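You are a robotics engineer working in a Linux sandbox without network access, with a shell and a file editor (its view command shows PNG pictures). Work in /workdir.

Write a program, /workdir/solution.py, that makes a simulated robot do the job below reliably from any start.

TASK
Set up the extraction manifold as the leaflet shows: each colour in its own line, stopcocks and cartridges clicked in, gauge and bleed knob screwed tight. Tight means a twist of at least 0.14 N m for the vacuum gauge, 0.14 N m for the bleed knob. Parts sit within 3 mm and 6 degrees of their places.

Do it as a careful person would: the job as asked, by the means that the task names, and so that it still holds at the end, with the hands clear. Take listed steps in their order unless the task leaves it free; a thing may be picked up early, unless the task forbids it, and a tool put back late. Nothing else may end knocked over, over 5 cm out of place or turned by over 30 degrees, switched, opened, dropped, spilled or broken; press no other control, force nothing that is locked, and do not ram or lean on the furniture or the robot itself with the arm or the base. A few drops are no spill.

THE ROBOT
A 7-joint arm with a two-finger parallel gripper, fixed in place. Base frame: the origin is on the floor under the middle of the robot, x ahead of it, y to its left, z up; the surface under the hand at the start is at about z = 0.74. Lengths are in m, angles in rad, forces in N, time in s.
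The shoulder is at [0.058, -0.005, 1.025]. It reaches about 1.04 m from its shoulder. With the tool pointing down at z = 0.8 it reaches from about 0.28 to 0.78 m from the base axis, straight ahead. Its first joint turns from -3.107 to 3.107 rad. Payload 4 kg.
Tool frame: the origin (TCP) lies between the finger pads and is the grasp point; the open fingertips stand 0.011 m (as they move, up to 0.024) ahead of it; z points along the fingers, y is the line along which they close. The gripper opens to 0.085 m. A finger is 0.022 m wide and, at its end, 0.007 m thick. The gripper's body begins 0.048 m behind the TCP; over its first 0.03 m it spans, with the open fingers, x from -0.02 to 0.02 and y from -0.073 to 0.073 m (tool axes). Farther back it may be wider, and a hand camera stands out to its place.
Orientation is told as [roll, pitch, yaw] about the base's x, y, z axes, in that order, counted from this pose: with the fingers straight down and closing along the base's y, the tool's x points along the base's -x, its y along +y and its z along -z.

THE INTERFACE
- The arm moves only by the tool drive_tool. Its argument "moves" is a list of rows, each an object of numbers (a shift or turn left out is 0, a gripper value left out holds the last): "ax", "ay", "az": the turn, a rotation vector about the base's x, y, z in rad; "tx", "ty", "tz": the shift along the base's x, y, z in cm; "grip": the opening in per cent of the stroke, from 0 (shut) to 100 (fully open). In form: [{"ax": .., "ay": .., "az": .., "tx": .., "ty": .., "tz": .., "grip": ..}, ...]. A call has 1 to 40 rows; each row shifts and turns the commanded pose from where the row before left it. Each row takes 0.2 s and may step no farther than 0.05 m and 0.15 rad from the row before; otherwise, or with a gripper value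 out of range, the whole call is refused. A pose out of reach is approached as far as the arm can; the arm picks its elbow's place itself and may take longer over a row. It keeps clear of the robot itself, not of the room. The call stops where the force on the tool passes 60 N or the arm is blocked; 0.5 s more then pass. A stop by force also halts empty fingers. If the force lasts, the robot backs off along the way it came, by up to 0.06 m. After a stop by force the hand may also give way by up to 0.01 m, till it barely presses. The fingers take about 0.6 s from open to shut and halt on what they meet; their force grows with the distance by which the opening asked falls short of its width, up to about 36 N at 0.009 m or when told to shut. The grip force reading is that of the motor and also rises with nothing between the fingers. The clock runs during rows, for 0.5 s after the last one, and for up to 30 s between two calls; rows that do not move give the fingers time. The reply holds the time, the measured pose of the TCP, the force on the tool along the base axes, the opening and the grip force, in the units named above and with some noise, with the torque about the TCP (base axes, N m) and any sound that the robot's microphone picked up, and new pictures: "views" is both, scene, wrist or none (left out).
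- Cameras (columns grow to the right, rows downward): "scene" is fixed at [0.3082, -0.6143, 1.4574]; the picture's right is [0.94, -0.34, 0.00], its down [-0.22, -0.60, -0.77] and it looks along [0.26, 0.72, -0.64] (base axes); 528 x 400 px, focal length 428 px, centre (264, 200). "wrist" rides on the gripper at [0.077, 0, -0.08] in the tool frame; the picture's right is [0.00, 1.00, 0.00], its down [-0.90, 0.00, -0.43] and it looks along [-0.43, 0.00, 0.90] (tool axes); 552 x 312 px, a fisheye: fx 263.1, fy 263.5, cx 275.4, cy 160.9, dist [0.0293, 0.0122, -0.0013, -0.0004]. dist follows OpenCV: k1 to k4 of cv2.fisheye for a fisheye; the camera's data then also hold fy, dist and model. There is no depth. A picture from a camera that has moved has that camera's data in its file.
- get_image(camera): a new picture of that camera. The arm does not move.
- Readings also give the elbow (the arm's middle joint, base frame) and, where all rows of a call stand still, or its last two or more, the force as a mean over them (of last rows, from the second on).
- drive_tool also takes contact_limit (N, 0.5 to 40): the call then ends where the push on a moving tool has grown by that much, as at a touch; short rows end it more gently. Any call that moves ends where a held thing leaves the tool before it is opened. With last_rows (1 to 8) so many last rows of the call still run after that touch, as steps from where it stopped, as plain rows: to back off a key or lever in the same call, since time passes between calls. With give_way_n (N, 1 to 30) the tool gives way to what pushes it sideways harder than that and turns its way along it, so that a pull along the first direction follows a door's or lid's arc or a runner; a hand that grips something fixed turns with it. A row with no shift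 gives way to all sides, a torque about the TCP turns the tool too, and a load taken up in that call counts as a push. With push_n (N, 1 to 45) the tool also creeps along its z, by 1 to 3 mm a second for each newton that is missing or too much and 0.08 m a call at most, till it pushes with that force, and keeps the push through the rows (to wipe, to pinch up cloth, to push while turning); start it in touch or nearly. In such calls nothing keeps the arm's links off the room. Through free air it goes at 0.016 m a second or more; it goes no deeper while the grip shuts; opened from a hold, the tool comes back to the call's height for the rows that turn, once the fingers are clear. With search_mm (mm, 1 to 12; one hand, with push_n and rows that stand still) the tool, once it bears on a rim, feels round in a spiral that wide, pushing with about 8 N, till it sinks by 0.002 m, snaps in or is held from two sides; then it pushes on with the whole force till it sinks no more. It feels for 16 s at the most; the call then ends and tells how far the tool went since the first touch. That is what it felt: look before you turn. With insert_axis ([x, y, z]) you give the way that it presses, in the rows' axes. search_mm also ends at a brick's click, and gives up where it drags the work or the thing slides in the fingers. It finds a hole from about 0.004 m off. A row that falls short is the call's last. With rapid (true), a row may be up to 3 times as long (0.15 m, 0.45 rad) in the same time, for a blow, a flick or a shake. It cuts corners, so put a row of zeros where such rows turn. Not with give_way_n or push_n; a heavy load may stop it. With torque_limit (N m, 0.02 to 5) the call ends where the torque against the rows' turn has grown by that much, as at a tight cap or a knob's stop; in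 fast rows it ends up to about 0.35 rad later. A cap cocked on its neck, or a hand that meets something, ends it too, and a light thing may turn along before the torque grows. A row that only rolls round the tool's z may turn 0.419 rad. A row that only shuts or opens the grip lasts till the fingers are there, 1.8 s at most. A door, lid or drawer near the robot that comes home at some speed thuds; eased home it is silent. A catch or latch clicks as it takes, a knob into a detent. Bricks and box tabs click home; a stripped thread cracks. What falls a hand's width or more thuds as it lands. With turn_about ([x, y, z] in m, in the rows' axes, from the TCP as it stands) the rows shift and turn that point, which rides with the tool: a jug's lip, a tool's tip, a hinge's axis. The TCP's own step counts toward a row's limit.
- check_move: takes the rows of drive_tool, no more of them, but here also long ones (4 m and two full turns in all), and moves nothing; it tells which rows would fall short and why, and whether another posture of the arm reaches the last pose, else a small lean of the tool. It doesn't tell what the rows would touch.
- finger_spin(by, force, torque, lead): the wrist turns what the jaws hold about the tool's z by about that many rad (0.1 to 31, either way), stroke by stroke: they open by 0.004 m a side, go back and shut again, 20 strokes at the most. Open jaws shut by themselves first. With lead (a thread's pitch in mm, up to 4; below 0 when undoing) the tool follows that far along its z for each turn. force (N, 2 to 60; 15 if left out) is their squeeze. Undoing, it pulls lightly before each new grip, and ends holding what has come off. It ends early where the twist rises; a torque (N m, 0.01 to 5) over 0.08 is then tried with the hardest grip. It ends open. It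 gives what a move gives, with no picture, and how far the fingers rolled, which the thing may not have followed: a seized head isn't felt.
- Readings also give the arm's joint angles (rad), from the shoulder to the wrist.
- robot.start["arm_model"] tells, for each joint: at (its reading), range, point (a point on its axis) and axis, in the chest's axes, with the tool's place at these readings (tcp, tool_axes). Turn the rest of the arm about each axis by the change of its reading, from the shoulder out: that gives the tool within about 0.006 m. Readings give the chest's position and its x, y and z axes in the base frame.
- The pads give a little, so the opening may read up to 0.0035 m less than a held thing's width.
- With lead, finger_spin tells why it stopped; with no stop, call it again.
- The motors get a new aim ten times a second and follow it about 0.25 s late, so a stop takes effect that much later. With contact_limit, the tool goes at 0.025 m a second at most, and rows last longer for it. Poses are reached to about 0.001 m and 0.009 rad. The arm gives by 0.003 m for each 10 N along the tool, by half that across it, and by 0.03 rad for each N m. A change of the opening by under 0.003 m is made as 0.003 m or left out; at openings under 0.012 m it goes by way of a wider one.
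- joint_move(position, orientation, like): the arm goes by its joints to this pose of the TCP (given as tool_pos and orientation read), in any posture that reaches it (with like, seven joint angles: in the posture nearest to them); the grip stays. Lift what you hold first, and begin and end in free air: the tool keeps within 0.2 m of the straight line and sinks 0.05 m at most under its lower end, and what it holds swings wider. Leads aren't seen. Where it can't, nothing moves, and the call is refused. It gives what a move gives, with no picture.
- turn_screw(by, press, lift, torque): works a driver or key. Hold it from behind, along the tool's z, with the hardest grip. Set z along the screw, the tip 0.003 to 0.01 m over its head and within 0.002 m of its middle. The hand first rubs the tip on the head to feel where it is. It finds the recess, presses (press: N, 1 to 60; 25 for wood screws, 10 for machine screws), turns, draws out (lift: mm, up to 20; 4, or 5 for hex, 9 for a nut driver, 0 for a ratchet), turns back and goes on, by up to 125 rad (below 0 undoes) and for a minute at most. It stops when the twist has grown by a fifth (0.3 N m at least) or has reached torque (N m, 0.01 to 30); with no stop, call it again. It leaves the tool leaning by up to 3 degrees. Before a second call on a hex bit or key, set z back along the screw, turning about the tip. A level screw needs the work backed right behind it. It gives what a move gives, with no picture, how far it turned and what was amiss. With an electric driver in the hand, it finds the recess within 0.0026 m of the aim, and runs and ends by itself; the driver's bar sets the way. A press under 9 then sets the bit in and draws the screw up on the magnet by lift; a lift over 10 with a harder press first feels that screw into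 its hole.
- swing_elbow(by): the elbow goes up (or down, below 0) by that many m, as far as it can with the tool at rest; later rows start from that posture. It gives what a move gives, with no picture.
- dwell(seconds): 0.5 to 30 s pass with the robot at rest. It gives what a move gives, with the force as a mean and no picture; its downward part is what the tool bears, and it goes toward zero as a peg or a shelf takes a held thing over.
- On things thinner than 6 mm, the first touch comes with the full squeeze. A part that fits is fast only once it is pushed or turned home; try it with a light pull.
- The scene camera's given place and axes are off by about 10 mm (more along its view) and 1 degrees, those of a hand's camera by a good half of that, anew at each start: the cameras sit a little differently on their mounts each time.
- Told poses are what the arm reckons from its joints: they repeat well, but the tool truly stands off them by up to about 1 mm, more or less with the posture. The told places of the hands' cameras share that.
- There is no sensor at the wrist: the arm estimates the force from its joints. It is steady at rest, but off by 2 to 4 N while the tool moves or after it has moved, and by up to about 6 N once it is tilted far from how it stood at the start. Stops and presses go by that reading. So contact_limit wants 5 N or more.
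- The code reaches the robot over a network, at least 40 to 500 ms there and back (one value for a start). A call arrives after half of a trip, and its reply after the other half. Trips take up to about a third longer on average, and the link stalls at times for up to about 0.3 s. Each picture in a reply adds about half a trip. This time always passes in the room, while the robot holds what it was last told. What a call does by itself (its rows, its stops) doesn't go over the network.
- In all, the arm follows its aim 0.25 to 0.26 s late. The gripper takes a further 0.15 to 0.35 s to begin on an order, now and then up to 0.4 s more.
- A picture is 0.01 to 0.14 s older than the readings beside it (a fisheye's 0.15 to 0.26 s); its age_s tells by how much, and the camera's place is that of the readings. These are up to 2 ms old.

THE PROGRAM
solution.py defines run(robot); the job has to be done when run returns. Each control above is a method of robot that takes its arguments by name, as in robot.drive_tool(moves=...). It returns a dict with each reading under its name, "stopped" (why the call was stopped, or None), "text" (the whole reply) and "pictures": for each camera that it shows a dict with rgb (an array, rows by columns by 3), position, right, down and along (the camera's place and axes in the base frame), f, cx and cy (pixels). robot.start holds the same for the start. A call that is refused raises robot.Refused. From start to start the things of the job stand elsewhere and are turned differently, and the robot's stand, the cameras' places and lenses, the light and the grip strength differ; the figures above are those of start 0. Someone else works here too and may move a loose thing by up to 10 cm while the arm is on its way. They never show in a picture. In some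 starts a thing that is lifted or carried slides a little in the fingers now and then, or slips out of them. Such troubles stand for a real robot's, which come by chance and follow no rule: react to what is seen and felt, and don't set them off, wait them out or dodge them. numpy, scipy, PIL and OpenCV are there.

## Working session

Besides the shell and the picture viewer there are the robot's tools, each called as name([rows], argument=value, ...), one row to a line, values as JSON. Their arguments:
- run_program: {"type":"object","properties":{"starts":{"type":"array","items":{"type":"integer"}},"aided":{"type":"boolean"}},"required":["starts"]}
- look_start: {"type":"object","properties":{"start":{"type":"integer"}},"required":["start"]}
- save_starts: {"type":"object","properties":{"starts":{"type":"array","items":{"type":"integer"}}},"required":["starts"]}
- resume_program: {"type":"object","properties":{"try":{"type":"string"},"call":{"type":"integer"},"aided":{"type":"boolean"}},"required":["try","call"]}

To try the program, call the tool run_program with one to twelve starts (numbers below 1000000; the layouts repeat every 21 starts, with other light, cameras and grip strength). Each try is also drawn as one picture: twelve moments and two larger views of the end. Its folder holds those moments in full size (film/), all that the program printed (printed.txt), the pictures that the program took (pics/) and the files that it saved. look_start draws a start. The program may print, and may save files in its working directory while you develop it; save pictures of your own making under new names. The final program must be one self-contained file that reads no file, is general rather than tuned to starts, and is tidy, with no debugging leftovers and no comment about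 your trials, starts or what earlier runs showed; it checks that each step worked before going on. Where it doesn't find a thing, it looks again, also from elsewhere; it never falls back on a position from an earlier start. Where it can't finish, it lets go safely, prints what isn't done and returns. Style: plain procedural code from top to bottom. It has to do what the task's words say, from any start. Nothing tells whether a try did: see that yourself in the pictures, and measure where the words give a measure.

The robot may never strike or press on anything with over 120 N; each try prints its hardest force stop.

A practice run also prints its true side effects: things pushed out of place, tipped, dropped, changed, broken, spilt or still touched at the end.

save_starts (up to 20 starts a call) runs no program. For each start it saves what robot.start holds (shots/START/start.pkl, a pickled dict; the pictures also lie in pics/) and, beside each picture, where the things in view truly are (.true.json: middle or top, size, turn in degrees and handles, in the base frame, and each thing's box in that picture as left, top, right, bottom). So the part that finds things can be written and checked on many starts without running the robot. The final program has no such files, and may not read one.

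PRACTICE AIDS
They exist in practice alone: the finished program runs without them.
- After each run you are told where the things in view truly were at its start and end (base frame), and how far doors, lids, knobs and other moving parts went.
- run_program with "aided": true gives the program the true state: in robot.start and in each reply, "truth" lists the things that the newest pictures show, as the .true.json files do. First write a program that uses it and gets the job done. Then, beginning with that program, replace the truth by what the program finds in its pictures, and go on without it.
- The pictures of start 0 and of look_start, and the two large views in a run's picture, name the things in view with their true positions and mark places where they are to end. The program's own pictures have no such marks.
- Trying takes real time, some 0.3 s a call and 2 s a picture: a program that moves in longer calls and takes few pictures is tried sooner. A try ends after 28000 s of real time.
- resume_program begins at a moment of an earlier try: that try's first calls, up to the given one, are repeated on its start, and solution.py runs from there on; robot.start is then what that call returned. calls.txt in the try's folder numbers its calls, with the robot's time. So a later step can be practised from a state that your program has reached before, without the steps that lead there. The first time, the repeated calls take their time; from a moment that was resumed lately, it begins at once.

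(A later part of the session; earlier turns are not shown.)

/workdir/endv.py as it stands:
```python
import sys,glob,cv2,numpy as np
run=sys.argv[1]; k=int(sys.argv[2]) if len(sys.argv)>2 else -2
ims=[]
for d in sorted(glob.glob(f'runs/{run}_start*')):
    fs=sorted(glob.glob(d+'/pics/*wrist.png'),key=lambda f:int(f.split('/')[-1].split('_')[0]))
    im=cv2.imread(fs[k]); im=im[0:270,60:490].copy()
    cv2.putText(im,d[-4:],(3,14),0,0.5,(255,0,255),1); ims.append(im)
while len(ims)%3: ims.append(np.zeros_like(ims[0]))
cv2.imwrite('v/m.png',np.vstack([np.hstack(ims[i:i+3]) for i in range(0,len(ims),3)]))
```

run_program(starts=[7000,7001,7002,7003,7004,7005,7006,7007,7008,7009,7010,7011], aided=false)

```text
start 7000: the program ran to its end; ended at 2081 s after 757 calls; force stops 0; side effects: none; picture: runs/078_start7000/film.png
truly, at the start (base frame, m): glass vacuum chamber middle [0.597, 0.188, 0.794], turned 82.0 degrees; tube carrier middle [0.399, 0.443, 0.783], turned 7.0 degrees; chamber lid middle [0.45, 0.21, 0.76], turned -90.0 degrees; collection tube middle [0.607, 0.437, 0.784], turned -116.0 degrees; sample cup middle [0.326, -0.047, 0.764], turned 17.0 degrees; collection tube middle [0.648, 0.52, 0.784], turned -116.0 degrees; sample cup middle [0.486, -0.18, 0.764], turned -123.0 degrees; collection tube middle [0.587, 0.396, 0.784], turned -116.0 degrees; sample cup middle [0.514, -0.054, 0.764], turned 66.0 degrees; collection tube middle [0.628, 0.478, 0.784], turned -116.0 degrees; sample cup middle [0.675, -0.081, 0.764], turned 108.0 degrees; stopcock middle [0.549, -0.006, 0.746], turned -133.0 degrees; sorbent cartridge middle [0.544, 0.417, 0.779], turned -116.0 degrees; stopcock middle [0.471, -0.103, 0.746],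 turned 47.0 degrees; sorbent cartridge middle [0.564, 0.458, 0.779], turned -116.0 degrees; stopcock middle [0.396, 0.052, 0.746], turned 27.0 degrees
truly, at the end (base frame, m): glass vacuum chamber middle [0.607, 0.171, 0.794], turned 89.0 degrees; tube carrier middle [0.616, 0.138, 0.794], turned 89.0 degrees; chamber lid middle [0.617, 0.14, 0.861], turned 90.0 degrees; sample cup middle [0.617, 0.213, 0.969], turned 106.0 degrees; sample cup middle [0.617, 0.108, 0.969], turned -3.0 degrees; sample cup middle [0.617, 0.172, 0.969], turned 81.0 degrees; sample cup middle [0.616, 0.07, 0.969], turned 167.0 degrees; stopcock middle [0.62, 0.068, 0.879], turned 89.0 degrees; sorbent cartridge middle [0.616, 0.069, 0.924], turned -151.0 degrees; stopcock middle [0.62, 0.108, 0.879], turned 89.0 degrees; sorbent cartridge middle [0.617, 0.109, 0.924], turned -92.0 degrees; stopcock middle [0.62, 0.172, 0.879], turned 89.0 degrees; sorbent cartridge middle [0.617, 0.172, 0.924], turned -150.0 degrees; stopcock middle [0.621, 0.213, 0.879], turned 90.0 degrees; sorbent cartridge middle [0.617, 0.213, 0.924], turned -76.0 degrees; vacuum gauge middle [0.586, 0.3, 0.836], turned -121.0 degrees
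The manifold is set up.

start 7001: the program ran to its end; ended at 2474 s after 847 calls; force stops 0; side effects: none; picture: runs/078_start7001/film.png
truly, at the start (base frame, m): glass vacuum chamber middle [0.644, 0.093, 0.794], turned -91.0 degrees; tube carrier middle [0.474, 0.397, 0.783], turned 142.0 degrees; chamber lid middle [0.421, 0.158, 0.76], turned 45.0 degrees; collection tube middle [0.704, 0.342, 0.784], turned -94.0 degrees; sample cup middle [0.612, -0.379, 0.764], turned -128.0 degrees; collection tube middle [0.711, 0.434, 0.784], turned -94.0 degrees; sample cup middle [0.713, -0.371, 0.764], turned 43.0 degrees; collection tube middle [0.7, 0.296, 0.784], turned -94.0 degrees; sample cup middle [0.509, -0.019, 0.764], turned 16.0 degrees; collection tube middle [0.708, 0.388, 0.784], turned -94.0 degrees; sample cup middle [0.401, -0.221, 0.764], turned 78.0 degrees; stopcock middle [0.655, -0.317, 0.746], turned 64.0 degrees; sorbent cartridge middle [0.653, 0.3, 0.779], turned -94.0 degrees; stopcock middle [0.698, -0.284, 0.746], turned -156.0 degrees; sorbent cartridge middle [0.656, 0.346, 0.779], turned -94.0 degrees; stopcock middle [0.674, -0.107, 0.746], turned -151.0 degrees
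truly, at the end (base frame, m): glass vacuum chamber middle [0.642, 0.105, 0.794], turned -92.0 degrees; tube carrier middle [0.635, 0.138, 0.794], turned -92.0 degrees; chamber lid middle [0.634, 0.136, 0.861], turned -92.0 degrees; sample cup middle [0.636, 0.208, 0.969], turned -175.0 degrees; sample cup middle [0.631, 0.064, 0.969], turned 146.0 degrees; collection tube middle [0.633, 0.106, 0.797], turned 148.0 degrees; sample cup middle [0.635, 0.168, 0.969], turned -122.0 degrees; collection tube middle [0.632, 0.066, 0.797], turned 163.0 degrees; sample cup middle [0.633, 0.104, 0.969], turned 121.0 degrees; stopcock middle [0.633, 0.208, 0.879], turned -91.0 degrees; sorbent cartridge middle [0.636, 0.208, 0.924], turned -152.0 degrees; stopcock middle [0.631, 0.168, 0.879], turned -93.0 degrees; sorbent cartridge middle [0.635, 0.168, 0.924], turned -78.0 degrees; stopcock middle [0.629, 0.104, 0.879], turned -92.0 degrees; sorbent cartridge middle [0.633, 0.104, 0.924], turned -136.0 degrees; stopcock middle [0.628, 0.064, 0.879], turned -92.0 degrees
The manifold is set up.

start 7002: the program ran to its end; ended at 2316 s after 813 calls; force stops 0; side effects: none; picture: runs/078_start7002/film.png
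truly, at the start (base frame, m): glass vacuum chamber middle [0.6, 0.111, 0.794], turned -86.0 degrees; tube carrier middle [0.461, 0.4, 0.783], turned 119.0 degrees; chamber lid middle [0.363, 0.16, 0.76], turned 83.0 degrees; collection tube middle [0.7, 0.367, 0.784], turned -74.0 degrees; sample cup middle [0.472, 0.211, 0.764], turned -10.0 degrees; collection tube middle [0.675, 0.456, 0.784], turned -74.0 degrees; sample cup middle [0.466, 0.029, 0.764], turned 34.0 degrees; collection tube middle [0.712, 0.323, 0.784], turned -74.0 degrees; sample cup middle [0.654, -0.189, 0.764], turned -175.0 degrees; collection tube middle [0.687, 0.412, 0.784], turned -74.0 degrees; sample cup middle [0.415, -0.15, 0.764], turned -173.0 degrees; stopcock middle [0.416, -0.067, 0.746], turned 155.0 degrees; sorbent cartridge middle [0.666, 0.31, 0.779], turned -74.0 degrees; stopcock middle [0.486, -0.052, 0.746], turned 76.0 degrees; sorbent cartridge middle [0.654, 0.354, 0.779], turned -74.0 degrees; stopcock middle [0.656, -0.259, 0.746], turned 91.0 degrees
truly, at the end (base frame, m): glass vacuum chamber middle [0.6, 0.111, 0.794], turned -86.0 degrees; tube carrier middle [0.589, 0.14, 0.794], turned -86.0 degrees; chamber lid middle [0.588, 0.143, 0.861], turned -86.0 degrees; sample cup middle [0.593, 0.071, 0.969], turned -66.0 degrees; sample cup middle [0.585, 0.175, 0.969], turned -127.0 degrees; sample cup middle [0.583, 0.215, 0.969], turned -112.0 degrees; sample cup middle [0.59, 0.11, 0.969], turned -123.0 degrees; stopcock middle [0.579, 0.214, 0.879], turned -86.0 degrees; sorbent cartridge middle [0.583, 0.215, 0.924], turned -129.0 degrees; stopcock middle [0.582, 0.174, 0.879], turned -87.0 degrees; sorbent cartridge middle [0.585, 0.175, 0.924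], turned -86.0 degrees; stopcock middle [0.587, 0.11, 0.879], turned -86.0 degrees; sorbent cartridge middle [0.59, 0.111, 0.924], turned -71.0 degrees; stopcock middle [0.589, 0.071, 0.879], turned -87.0 degrees; sorbent cartridge middle [0.593, 0.071, 0.924], turned -27.0 degrees; vacuum gauge middle [0.632, -0.016, 0.836], turned 151.0 degrees
The manifold is set up.

start 7003: the program ran to its end; ended at 2342 s after 881 calls; force stops 0; side effects: none; picture: runs/078_start7003/film.png
truly, at the start (base frame, m): glass vacuum chamber middle [0.578, 0.138, 0.794], turned -91.0 degrees; tube carrier middle [0.463, 0.468, 0.783], turned 60.0 degrees; chamber lid middle [0.449, 0.225, 0.76], turned -91.0 degrees; collection tube middle [0.674, 0.409, 0.784], turned -88.0 degrees; sample cup middle [0.475, -0.239, 0.764], turned 13.0 degrees; collection tube middle [0.671, 0.501, 0.784], turned -88.0 degrees; sample cup middle [0.617, -0.011, 0.754], turned -180.0 degrees; collection tube middle [0.675, 0.363, 0.784], turned -88.0 degrees; sample cup middle [0.471, -0.173, 0.764], turned -90.0 degrees; collection tube middle [0.672, 0.455, 0.784], turned -88.0 degrees; sample cup middle [0.504, -0.087, 0.764], turned 128.0 degrees; stopcock middle [0.341, 0.078, 0.746], turned -148.0 degrees; sorbent cartridge middle [0.627, 0.362, 0.779], turned -88.0 degrees; stopcock middle [0.495, -0.315, 0.746], turned -149.0 degrees; sorbent cartridge middle [0.626, 0.408, 0.779], turned -88.0 degrees; stopcock middle [0.672, 0.063, 0.746], turned 101.0 degrees
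truly, at the end (base frame, m): glass vacuum chamber middle [0.571, 0.12, 0.794], turned -103.0 degrees; tube carrier middle [0.568, 0.152, 0.794], turned -103.0 degrees; chamber lid middle [0.57, 0.151, 0.861], turned -103.0 degrees; sample cup middle [0.587, 0.222, 0.969], turned 60.0 degrees; sample cup middle [0.554, 0.081, 0.969], turned 103.0 degrees; sample cup middle [0.564, 0.12, 0.969], turned -42.0 degrees; sample cup middle [0.577, 0.184, 0.969], turned -65.0 degrees; stopcock middle [0.583, 0.222, 0.879], turned -103.0 degrees; sorbent cartridge middle [0.587, 0.222, 0.924], turned -116.0 degrees; stopcock middle [0.574, 0.183, 0.879], turned -103.0 degrees; sorbent cartridge middle [0.577, 0.183, 0.924], turned -90.0 degrees; stopcock middle [0.55, 0.082, 0.879], turned -103.0 degrees; sorbent cartridge middle [0.554, 0.081, 0.924], turned -93.0 degrees; vacuum gauge middle [0.564, -0.011, 0.836], turned 0.0 degrees; bleed knob middle [0.498, 0.005, 0.835], turned 75.0 degrees
The manifold is set up.

start 7004: the program ran to its end; ended at 2059 s after 805 calls; force stops 0; side effects: none; picture: runs/078_start7004/film.png
truly, at the start (base frame, m): glass vacuum chamber middle [0.589, 0.078, 0.794], turned -90.0 degrees; tube carrier middle [0.417, 0.364, 0.783], turned 75.0 degrees; chamber lid middle [0.372, 0.105, 0.76], turned -105.0 degrees; collection tube middle [0.625, 0.339, 0.784], turned -65.0 degrees; sample cup middle [0.37, -0.197, 0.764], turned 39.0 degrees; collection tube middle [0.585, 0.422, 0.784], turned -65.0 degrees; sample cup middle [0.499, -0.091, 0.764], turned 172.0 degrees; collection tube middle [0.644, 0.297, 0.784], turned -65.0 degrees; sample cup middle [0.665, -0.226, 0.764], turned 60.0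 degrees; collection tube middle [0.605, 0.38, 0.784], turned -65.0 degrees; sample cup middle [0.621, -0.093, 0.764], turned -156.0 degrees; stopcock middle [0.5, 0.08, 0.746], turned 102.0 degrees; sorbent cartridge middle [0.601, 0.276, 0.779], turned -65.0 degrees; stopcock middle [0.677, -0.042, 0.746], turned -154.0 degrees; sorbent cartridge middle [0.581, 0.318, 0.779], turned -65.0 degrees; stopcock middle [0.448, -0.197, 0.746], turned 77.0 degrees
truly, at the end (base frame, m): glass vacuum chamber middle [0.566, 0.077, 0.794], turned -97.0 degrees; tube carrier middle [0.561, 0.108, 0.794], turned -97.0 degrees; chamber lid middle [0.56, 0.109, 0.861], turned -97.0 degrees; sample cup middle [0.552, 0.038, 0.969], turned 137.0 degrees; sample cup middle [0.564, 0.142, 0.969], turned -15.0 degrees; sample cup middle [0.557, 0.079, 0.969], turned 113.0 degrees; sample cup middle [0.569, 0.181, 0.969], turned -58.0 degrees; stopcock middle [0.565, 0.181, 0.879], turned -99.0 degrees; sorbent cartridge middle [0.569, 0.181, 0.924], turned -130.0 degrees; stopcock middle [0.561, 0.142, 0.879], turned -97.0 degrees; sorbent cartridge middle [0.564, 0.141, 0.924], turned -82.0 degrees; stopcock middle [0.553, 0.078, 0.879], turned -97.0 degrees; sorbent cartridge middle [0.557, 0.078, 0.924], turned -128.0 degrees; stopcock middle [0.548, 0.038, 0.879], turned -97.0 degrees; sorbent cartridge middle [0.552, 0.038, 0.924], turned -37.0 degrees; vacuum gauge middle [0.574, -0.054, 0.836], turned 101.0 degrees
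The manifold is set up.

start 7005: the program ran to its end; ended at 2103 s after 815 calls; force stops 0; side effects: none; picture: runs/078_start7005/film.png
truly, at the start (base frame, m): glass vacuum chamber middle [0.571, 0.087, 0.794], turned -87.0 degrees; tube carrier middle [0.388, 0.322, 0.783], turned -175.0 degrees; chamber lid middle [0.394, 0.138, 0.76], turned -106.0 degrees; collection tube middle [0.645, 0.336, 0.784], turned -84.0 degrees; sample cup middle [0.406, -0.2, 0.764], turned 138.0 degrees; collection tube middle [0.636, 0.428, 0.784], turned -84.0 degrees; sample cup middle [0.69, -0.212, 0.764], turned 96.0 degrees; collection tube middle [0.65, 0.291, 0.784], turned -84.0 degrees; sample cup middle [0.632, -0.33, 0.764], turned -104.0 degrees; collection tube middle [0.641, 0.382, 0.784], turned -84.0 degrees; sample cup middle [0.383, -0.312, 0.764], turned 156.0 degrees; stopcock middle [0.523, -0.257, 0.746], turned -150.0 degrees; sorbent cartridge middle [0.602, 0.286, 0.779], turned -84.0 degrees; stopcock middle [0.694, -0.089, 0.746], turned 36.0 degrees; sorbent cartridge middle [0.597, 0.332, 0.779], turned -84.0 degrees; stopcock middle [0.484, -0.268, 0.746], turned 55.0 degrees
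truly, at the end (base frame, m): glass vacuum chamber middle [0.571, 0.086, 0.794], turned -87.0 degrees; tube carrier middle [0.56, 0.116, 0.794], turned -87.0 degrees; chamber lid middle [0.559, 0.117, 0.861], turned -87.0 degrees; collection tube middle [0.556, 0.187, 0.797], turned -57.0 degrees; sample cup middle [0.563, 0.045, 0.969], turned -99.0 degrees; collection tube middle [0.558, 0.148, 0.797], turned 121.0 degrees; sample cup middle [0.556, 0.189, 0.969], turned -125.0 degrees; collection tube middle [0.561, 0.084, 0.797], turned -27.0 degrees; sample cup middle [0.558, 0.148, 0.969], turned 3.0 degrees; collection tube middle [0.563, 0.043, 0.797], turned -27.0 degrees; sample cup middle [0.56, 0.085, 0.969], turned -157.0 degrees; stopcock middle [0.552, 0.188, 0.879], turned -87.0 degrees; sorbent cartridge middle [0.556, 0.189, 0.924], turned -118.0 degrees; stopcock middle [0.554, 0.149, 0.879], turned -88.0 degrees; sorbent cartridge middle [0.558, 0.149, 0.924], turned -73.0 degrees; stopcock middle [0.557, 0.085, 0.879], turned -87.0 degrees
The manifold is set up.

start 7006: the program ran to its end; ended at 2570 s after 939 calls; force stops 0; side effects: none; picture: runs/078_start7006/film.png
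truly, at the start (base frame, m): glass vacuum chamber middle [0.589, 0.129, 0.794], turned -90.0 degrees; tube carrier middle [0.432, 0.437, 0.783], turned 145.0 degrees; chamber lid middle [0.447, 0.206, 0.76], turned -94.0 degrees; collection tube middle [0.642, 0.389, 0.784], turned -109.0 degrees; sample cup middle [0.441, -0.068, 0.764], turned 150.0 degrees; collection tube middle [0.671, 0.477, 0.784], turned -109.0 degrees; sample cup middle [0.684, -0.007, 0.764], turned -76.0 degrees; collection tube middle [0.627, 0.346, 0.784], turned -109.0 degrees; sample cup middle [0.56, -0.303, 0.764], turned -55.0 degrees; collection tube middle [0.656, 0.433, 0.784], turned -109.0 degrees; sample cup middle [0.499, -0.136, 0.764], turned 171.0 degrees; stopcock middle [0.707, -0.124, 0.746], turned 88.0 degrees; sorbent cartridge middle [0.581, 0.361, 0.779], turned -109.0 degrees; stopcock middle [0.694, 0.061, 0.746], turned 34.0 degrees; sorbent cartridge middle [0.596, 0.405, 0.779], turned -109.0 degrees; stopcock middle [0.484, 0.023, 0.746], turned 5.0 degrees
truly, at the end (base frame, m): glass vacuum chamber middle [0.57, 0.127, 0.794], turned -90.0 degrees; tube carrier middle [0.561, 0.159, 0.794], turned -91.0 degrees; chamber lid middle [0.561, 0.158, 0.861], turned -90.0 degrees; sample cup middle [0.561, 0.086, 0.969], turned -120.0 degrees; sample cup middle [0.562, 0.127, 0.969], turned -1.0 degrees; sample cup middle [0.56, 0.19, 0.969], turned 49.0 degrees; collection tube middle [0.561, 0.087, 0.797], turned -52.0 degrees; sample cup middle [0.561, 0.229, 0.969], turned -133.0 degrees; stopcock middle [0.558, 0.23, 0.879], turned -90.0 degrees; sorbent cartridge middle [0.561, 0.23, 0.924], turned -125.0 degrees; stopcock middle [0.557, 0.19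, 0.879], turned -90.0 degrees; sorbent cartridge middle [0.561, 0.19, 0.924], turned -77.0 degrees; stopcock middle [0.557, 0.126, 0.879], turned -90.0 degrees; sorbent cartridge middle [0.561, 0.126, 0.924], turned -133.0 degrees; stopcock middle [0.557, 0.086, 0.879], turned -91.0 degrees; sorbent cartridge middle [0.561, 0.086, 0.924], turned -87.0 degrees
Trouble with the stopcock of the red line: it slipped out of the fingers.
Trouble with the stopcock of the red line: it slipped out of the fingers.
The manifold is set up.

start 7007: the program ran to its end; ended at 3102 s after 1204 calls; force stops 0; side effects: none; picture: runs/078_start7007/film.png
truly, at the start (base frame, m): glass vacuum chamber middle [0.628, -0.003, 0.794], turned -92.0 degrees; tube carrier middle [0.378, 0.236, 0.783], turned 16.0 degrees; chamber lid middle [0.434, -0.015, 0.76], turned -90.0 degrees; collection tube middle [0.621, 0.231, 0.784], turned -96.0 degrees; sample cup middle [0.474, -0.33, 0.764], turned -94.0 degrees; collection tube middle [0.631, 0.323, 0.784], turned -96.0 degrees; sample cup middle [0.526, -0.087, 0.764], turned 93.0 degrees; collection tube middle [0.617, 0.185, 0.784], turned -96.0 degrees; sample cup middle [0.347, -0.159, 0.764], turned -126.0 degrees; collection tube middle [0.626, 0.277, 0.784], turned -96.0 degrees; sample cup middle [0.347, -0.291, 0.764], turned -168.0 degrees; stopcock middle [0.57, -0.362, 0.748], turned -102.0 degrees; sorbent cartridge middle [0.569, 0.191, 0.779], turned -96.0 degrees; stopcock middle [0.649, -0.22, 0.746], turned 111.0 degrees; sorbent cartridge middle [0.574, 0.236, 0.779], turned -96.0 degrees; stopcock middle [0.646, -0.183, 0.746], turned 135.0 degrees
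truly, at the end (base frame, m): glass vacuum chamber middle [0.56, -0.006, 0.794], turned -105.0 degrees; tube carrier middle [0.558, 0.026, 0.794], turned -105.0 degrees; chamber lid middle [0.56, 0.027, 0.861], turned -105.0 degrees; sample cup middle [0.552, -0.004, 0.969], turned -142.0 degrees; sample cup middle [0.579, 0.096, 0.969], turned 108.0 degrees; sample cup middle [0.541, -0.043, 0.969], turned -21.0 degrees; collection tube middle [0.539, -0.044, 0.797], turned -45.0 degrees; sample cup middle [0.569, 0.058, 0.969], turned -48.0 degrees; stopcock middle [0.575, 0.098, 0.879], turned -105.0 degrees; sorbent cartridge middle [0.579, 0.097, 0.924], turned -149.0 degrees; stopcock middle [0.565, 0.059, 0.879], turned -105.0 degrees; sorbent cartridge middle [0.569, 0.058, 0.924], turned -92.0 degrees; stopcock middle [0.549, -0.003, 0.879], turned -105.0 degrees; sorbent cartridge middle [0.552, -0.004, 0.924], turned -137.0 degrees; stopcock middle [0.538, -0.042, 0.879], turned -105.0 degrees; sorbent cartridge middle [0.542, -0.042, 0.924], turned -75.0 degrees
Trouble while placing the chamber: it slipped out of the fingers.
Trouble while placing the chamber: it slipped out of the fingers.
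Trouble with the gauge: it slipped out of the fingers.
Trouble with the stopcock of the blue line: it slipped out of the fingers.
The manifold is set up.

start 7008: the program ran to its end; ended at 2404 s after 914 calls; force stops 0; side effects: none; picture: runs/078_start7008/film.png
truly, at the start (base frame, m): glass vacuum chamber middle [0.589, 0.078, 0.794], turned -90.0 degrees; tube carrier middle [0.492, 0.371, 0.783], turned 89.0 degrees; chamber lid middle [0.418, 0.088, 0.76], turned -96.0 degrees; collection tube middle [0.683, 0.35, 0.784], turned -70.0 degrees; sample cup middle [0.669, -0.197, 0.764], turned -26.0 degrees; collection tube middle [0.652, 0.436, 0.784], turned -70.0 degrees; sample cup middle [0.345, -0.077, 0.764], turned 59.0 degrees; collection tube middle [0.699, 0.306, 0.784], turned -70.0 degrees; sample cup middle [0.414, -0.194, 0.764], turned 8.0 degrees; collection tube middle [0.668, 0.393, 0.784], turned -70.0 degrees; sample cup middle [0.594, -0.33, 0.754], turned 3.0 degrees; stopcock middle [0.679, 0.109, 0.746], turned -165.0 degrees; sorbent cartridge middle [0.654, 0.29, 0.779], turned -70.0 degrees; stopcock middle [0.505, -0.271, 0.746], turned 9.0 degrees; sorbent cartridge middle [0.638, 0.333, 0.779], turned -70.0 degrees; stopcock middle [0.501, -0.304, 0.746], turned 54.0 degrees
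truly, at the end (base frame, m): glass vacuum chamber middle [0.589, 0.078, 0.794], turned -90.0 degrees; tube carrier middle [0.58, 0.109, 0.794], turned -90.0 degrees; chamber lid middle [0.58, 0.109, 0.861], turned -90.0 degrees; sample cup middle [0.58, 0.181, 0.969], turned 49.0 degrees; sample cup middle [0.58, 0.141, 0.969], turned 164.0 degrees; sample cup middle [0.58, 0.076, 0.969], turned 157.0 degrees; sample cup middle [0.579, 0.036, 0.969], turned -151.0 degrees; stopcock middle [0.576, 0.181, 0.879], turned -91.0 degrees; sorbent cartridge middle [0.58, 0.181, 0.924], turned -120.0 degrees; stopcock middle [0.576, 0.141, 0.879], turned -90.0 degrees; sorbent cartridge middle [0.58, 0.141, 0.924], turned -76.0 degrees; stopcock middle [0.576, 0.076, 0.879], turned -89.0 degrees; sorbent cartridge middle [0.58, 0.077, 0.924], turned -150.0 degrees; stopcock middle [0.576, 0.037, 0.879], turned -90.0 degrees; sorbent cartridge middle [0.58, 0.037, 0.924], turned -30.0 degrees; vacuum gauge middle [0.613, -0.051, 0.836], turned -74.0 degrees
The manifold is set up.

start 7009: the program ran to its end; ended at 2030 s after 765 calls; force stops 0; side effects: none; picture: runs/078_start7009/film.png
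truly, at the start (base frame, m): glass vacuum chamber middle [0.59, 0.061, 0.794], turned -92.0 degrees; tube carrier middle [0.387, 0.322, 0.783], turned 157.0 degrees; chamber lid middle [0.391, 0.027, 0.76], turned 175.0 degrees; collection tube middle [0.661, 0.339, 0.784], turned -62.0 degrees; sample cup middle [0.394, -0.351, 0.764], turned 58.0 degrees; collection tube middle [0.617, 0.42, 0.784], turned -62.0 degrees; sample cup middle [0.58, -0.131, 0.764], turned 16.0 degrees; collection tube middle [0.683, 0.298, 0.784], turned -62.0 degrees; sample cup middle [0.318, -0.133, 0.764], turned 72.0 degrees; collection tube middle [0.639, 0.379, 0.784], turned -62.0 degrees; sample cup middle [0.661, -0.427, 0.764], turned 143.0 degrees; stopcock middle [0.467, -0.341, 0.746], turned 158.0 degrees; sorbent cartridge middle [0.641, 0.276, 0.779], turned -62.0 degrees; stopcock middle [0.462, -0.192, 0.746], turned 77.0 degrees; sorbent cartridge middle [0.619, 0.316, 0.779], turned -62.0 degrees; stopcock middle [0.438, -0.272, 0.746], turned 85.0 degrees
truly, at the end (base frame, m): glass vacuum chamber middle [0.591, 0.061, 0.794], turned -92.0 degrees; tube carrier middle [0.584, 0.093, 0.794], turned -92.0 degrees; chamber lid middle [0.582, 0.092, 0.861], turned -92.0 degrees; sample cup middle [0.579, 0.02, 0.969], turned -169.0 degrees; sample cup middle [0.584, 0.124, 0.969], turned -166.0 degrees; sample cup middle [0.582, 0.06, 0.969], turned 117.0 degrees; sample cup middle [0.584, 0.164, 0.969], turned 171.0 degrees; stopcock middle [0.581, 0.164, 0.879], turned -92.0 degrees; sorbent cartridge middle [0.585, 0.164, 0.924], turned -136.0 degrees; stopcock middle [0.58, 0.124, 0.879], turned -92.0 degrees; sorbent cartridge middle [0.584, 0.124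, 0.924], turned 27.0 degrees; stopcock middle [0.578, 0.06, 0.879], turned -92.0 degrees; sorbent cartridge middle [0.581, 0.06, 0.924], turned -34.0 degrees; stopcock middle [0.576, 0.02, 0.879], turned -93.0 degrees; sorbent cartridge middle [0.58, 0.02, 0.924], turned -34.0 degrees; vacuum gauge middle [0.609, -0.068, 0.836], turned -21.0 degrees
The manifold is set up.

start 7010: the program ran to its end; ended at 2318 s after 891 calls; force stops 0; side effects: none; picture: runs/078_start7010/film.png
truly, at the start (base frame, m): glass vacuum chamber middle [0.589, -0.121, 0.794], turned -90.0 degrees; tube carrier middle [0.55, 0.177, 0.783], turned 107.0 degrees; chamber lid middle [0.383, -0.218, 0.76], turned 154.0 degrees; collection tube middle [0.739, 0.133, 0.784], turned -116.0 degrees; sample cup middle [0.696, -0.112, 0.764], turned -166.0 degrees; collection tube middle [0.779, 0.216, 0.784], turned -116.0 degrees; sample cup middle [0.666, -0.508, 0.764], turned 67.0 degrees; collection tube middle [0.719, 0.091, 0.784], turned -116.0 degrees; sample cup middle [0.426, -0.517, 0.764], turned -133.0 degrees; collection tube middle [0.759, 0.174, 0.784], turned -116.0 degrees; sample cup middle [0.68, -0.317, 0.764], turned 0.0 degrees; stopcock middle [0.499, -0.401, 0.746], turned -35.0 degrees; sorbent cartridge middle [0.675, 0.112, 0.779], turned -116.0 degrees; stopcock middle [0.609, -0.345, 0.77], turned -74.0 degrees; sorbent cartridge middle [0.695, 0.154, 0.779], turned -116.0 degrees; stopcock middle [0.643, -0.301, 0.746], turned -33.0 degrees
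truly, at the end (base frame, m): glass vacuum chamber middle [0.589, -0.122, 0.794], turned -90.0 degrees; tube carrier middle [0.581, -0.091, 0.794], turned -90.0 degrees; chamber lid middle [0.58, -0.09, 0.861], turned -90.0 degrees; sample cup middle [0.58, -0.018, 0.969], turned -166.0 degrees; sample cup middle [0.58, -0.164, 0.969], turned -172.0 degrees; sample cup middle [0.582, -0.122, 0.969], turned -89.0 degrees; sample cup middle [0.58, -0.058, 0.969], turned 15.0 degrees; stopcock middle [0.576, -0.018, 0.879], turned -90.0 degrees; sorbent cartridge middle [0.58, -0.018, 0.924], turned -149.0 degrees; stopcock middle [0.576, -0.058, 0.879], turned -89.0 degrees; sorbent cartridge middle [0.58, -0.058, 0.924], turned 151.0 degrees; stopcock middle [0.577, -0.122, 0.879], turned -90.0 degrees; sorbent cartridge middle [0.581, -0.123, 0.924], turned -164.0 degrees; stopcock middle [0.577, -0.162, 0.879], turned -90.0 degrees; sorbent cartridge middle [0.58, -0.163, 0.924], turned 167.0 degrees; vacuum gauge middle [0.612, -0.25, 0.836], turned 174.0 degrees
Trouble with the stopcock of the blue line: it slipped out of the fingers.
The manifold is set up.

start 7011: the program ran to its end; ended at 2036 s after 807 calls; force stops 0; side effects: none; picture: runs/078_start7011/film.png
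truly, at the start (base frame, m): glass vacuum chamber middle [0.764, 0.146, 0.794], turned -85.0 degrees; tube carrier middle [0.399, 0.196, 0.783], turned -169.0 degrees; chamber lid middle [0.478, -0.008, 0.76], turned -100.0 degrees; collection tube middle [0.633, 0.173, 0.784], turned -90.0 degrees; sample cup middle [0.357, -0.361, 0.764], turned -40.0 degrees; collection tube middle [0.633, 0.265, 0.784], turned -90.0 degrees; sample cup middle [0.484, -0.402, 0.764], turned -5.0 degrees; collection tube middle [0.634, 0.127, 0.784], turned -90.0 degrees; sample cup middle [0.631, -0.236, 0.764], turned -173.0 degrees; collection tube middle [0.633, 0.219, 0.784], turned -90.0 degrees; sample cup middle [0.494, -0.19, 0.764], turned -9.0 degrees; stopcock middle [0.649, -0.555, 0.746], turned 78.0 degrees; sorbent cartridge middle [0.586, 0.127, 0.779], turned -90.0 degrees; stopcock middle [0.48, -0.46, 0.746], turned 16.0 degrees; sorbent cartridge middle [0.585, 0.173, 0.779], turned -90.0 degrees; stopcock middle [0.664, -0.469, 0.746], turned -12.0 degrees
truly, at the end (base frame, m): glass vacuum chamber middle [0.65, -0.04, 0.794], turned -117.0 degrees; tube carrier middle [0.655, -0.009, 0.794], turned -117.0 degrees; chamber lid middle [0.657, -0.007, 0.861], turned -117.0 degrees; sample cup middle [0.624, -0.071, 0.969], turned 68.0 degrees; sample cup middle [0.642, -0.036, 0.969], turned 44.0 degrees; sample cup middle [0.69, 0.057, 0.969], turned -95.0 degrees; sample cup middle [0.672, 0.021, 0.969], turned 144.0 degrees; stopcock middle [0.686, 0.059, 0.879], turned -117.0 degrees; sorbent cartridge middle [0.69, 0.057, 0.924], turned 169.0 degrees; stopcock middle [0.668, 0.023, 0.879], turned -117.0 degrees; sorbent cartridge middle [0.671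, 0.022, 0.924], turned -116.0 degrees; stopcock middle [0.639, -0.034, 0.879], turned -118.0 degrees; sorbent cartridge middle [0.642, -0.036, 0.924], turned -28.0 degrees; stopcock middle [0.621, -0.07, 0.879], turned -116.0 degrees; sorbent cartridge middle [0.624, -0.071, 0.924], turned -88.0 degrees; vacuum gauge middle [0.612, -0.165, 0.836], turned 4.0 degrees
The manifold is set up.
```

```bash
cd /workdir && python3 endv.py 078 -1 && cp v/m.png v/end078.png
```

```text
(no output)
```

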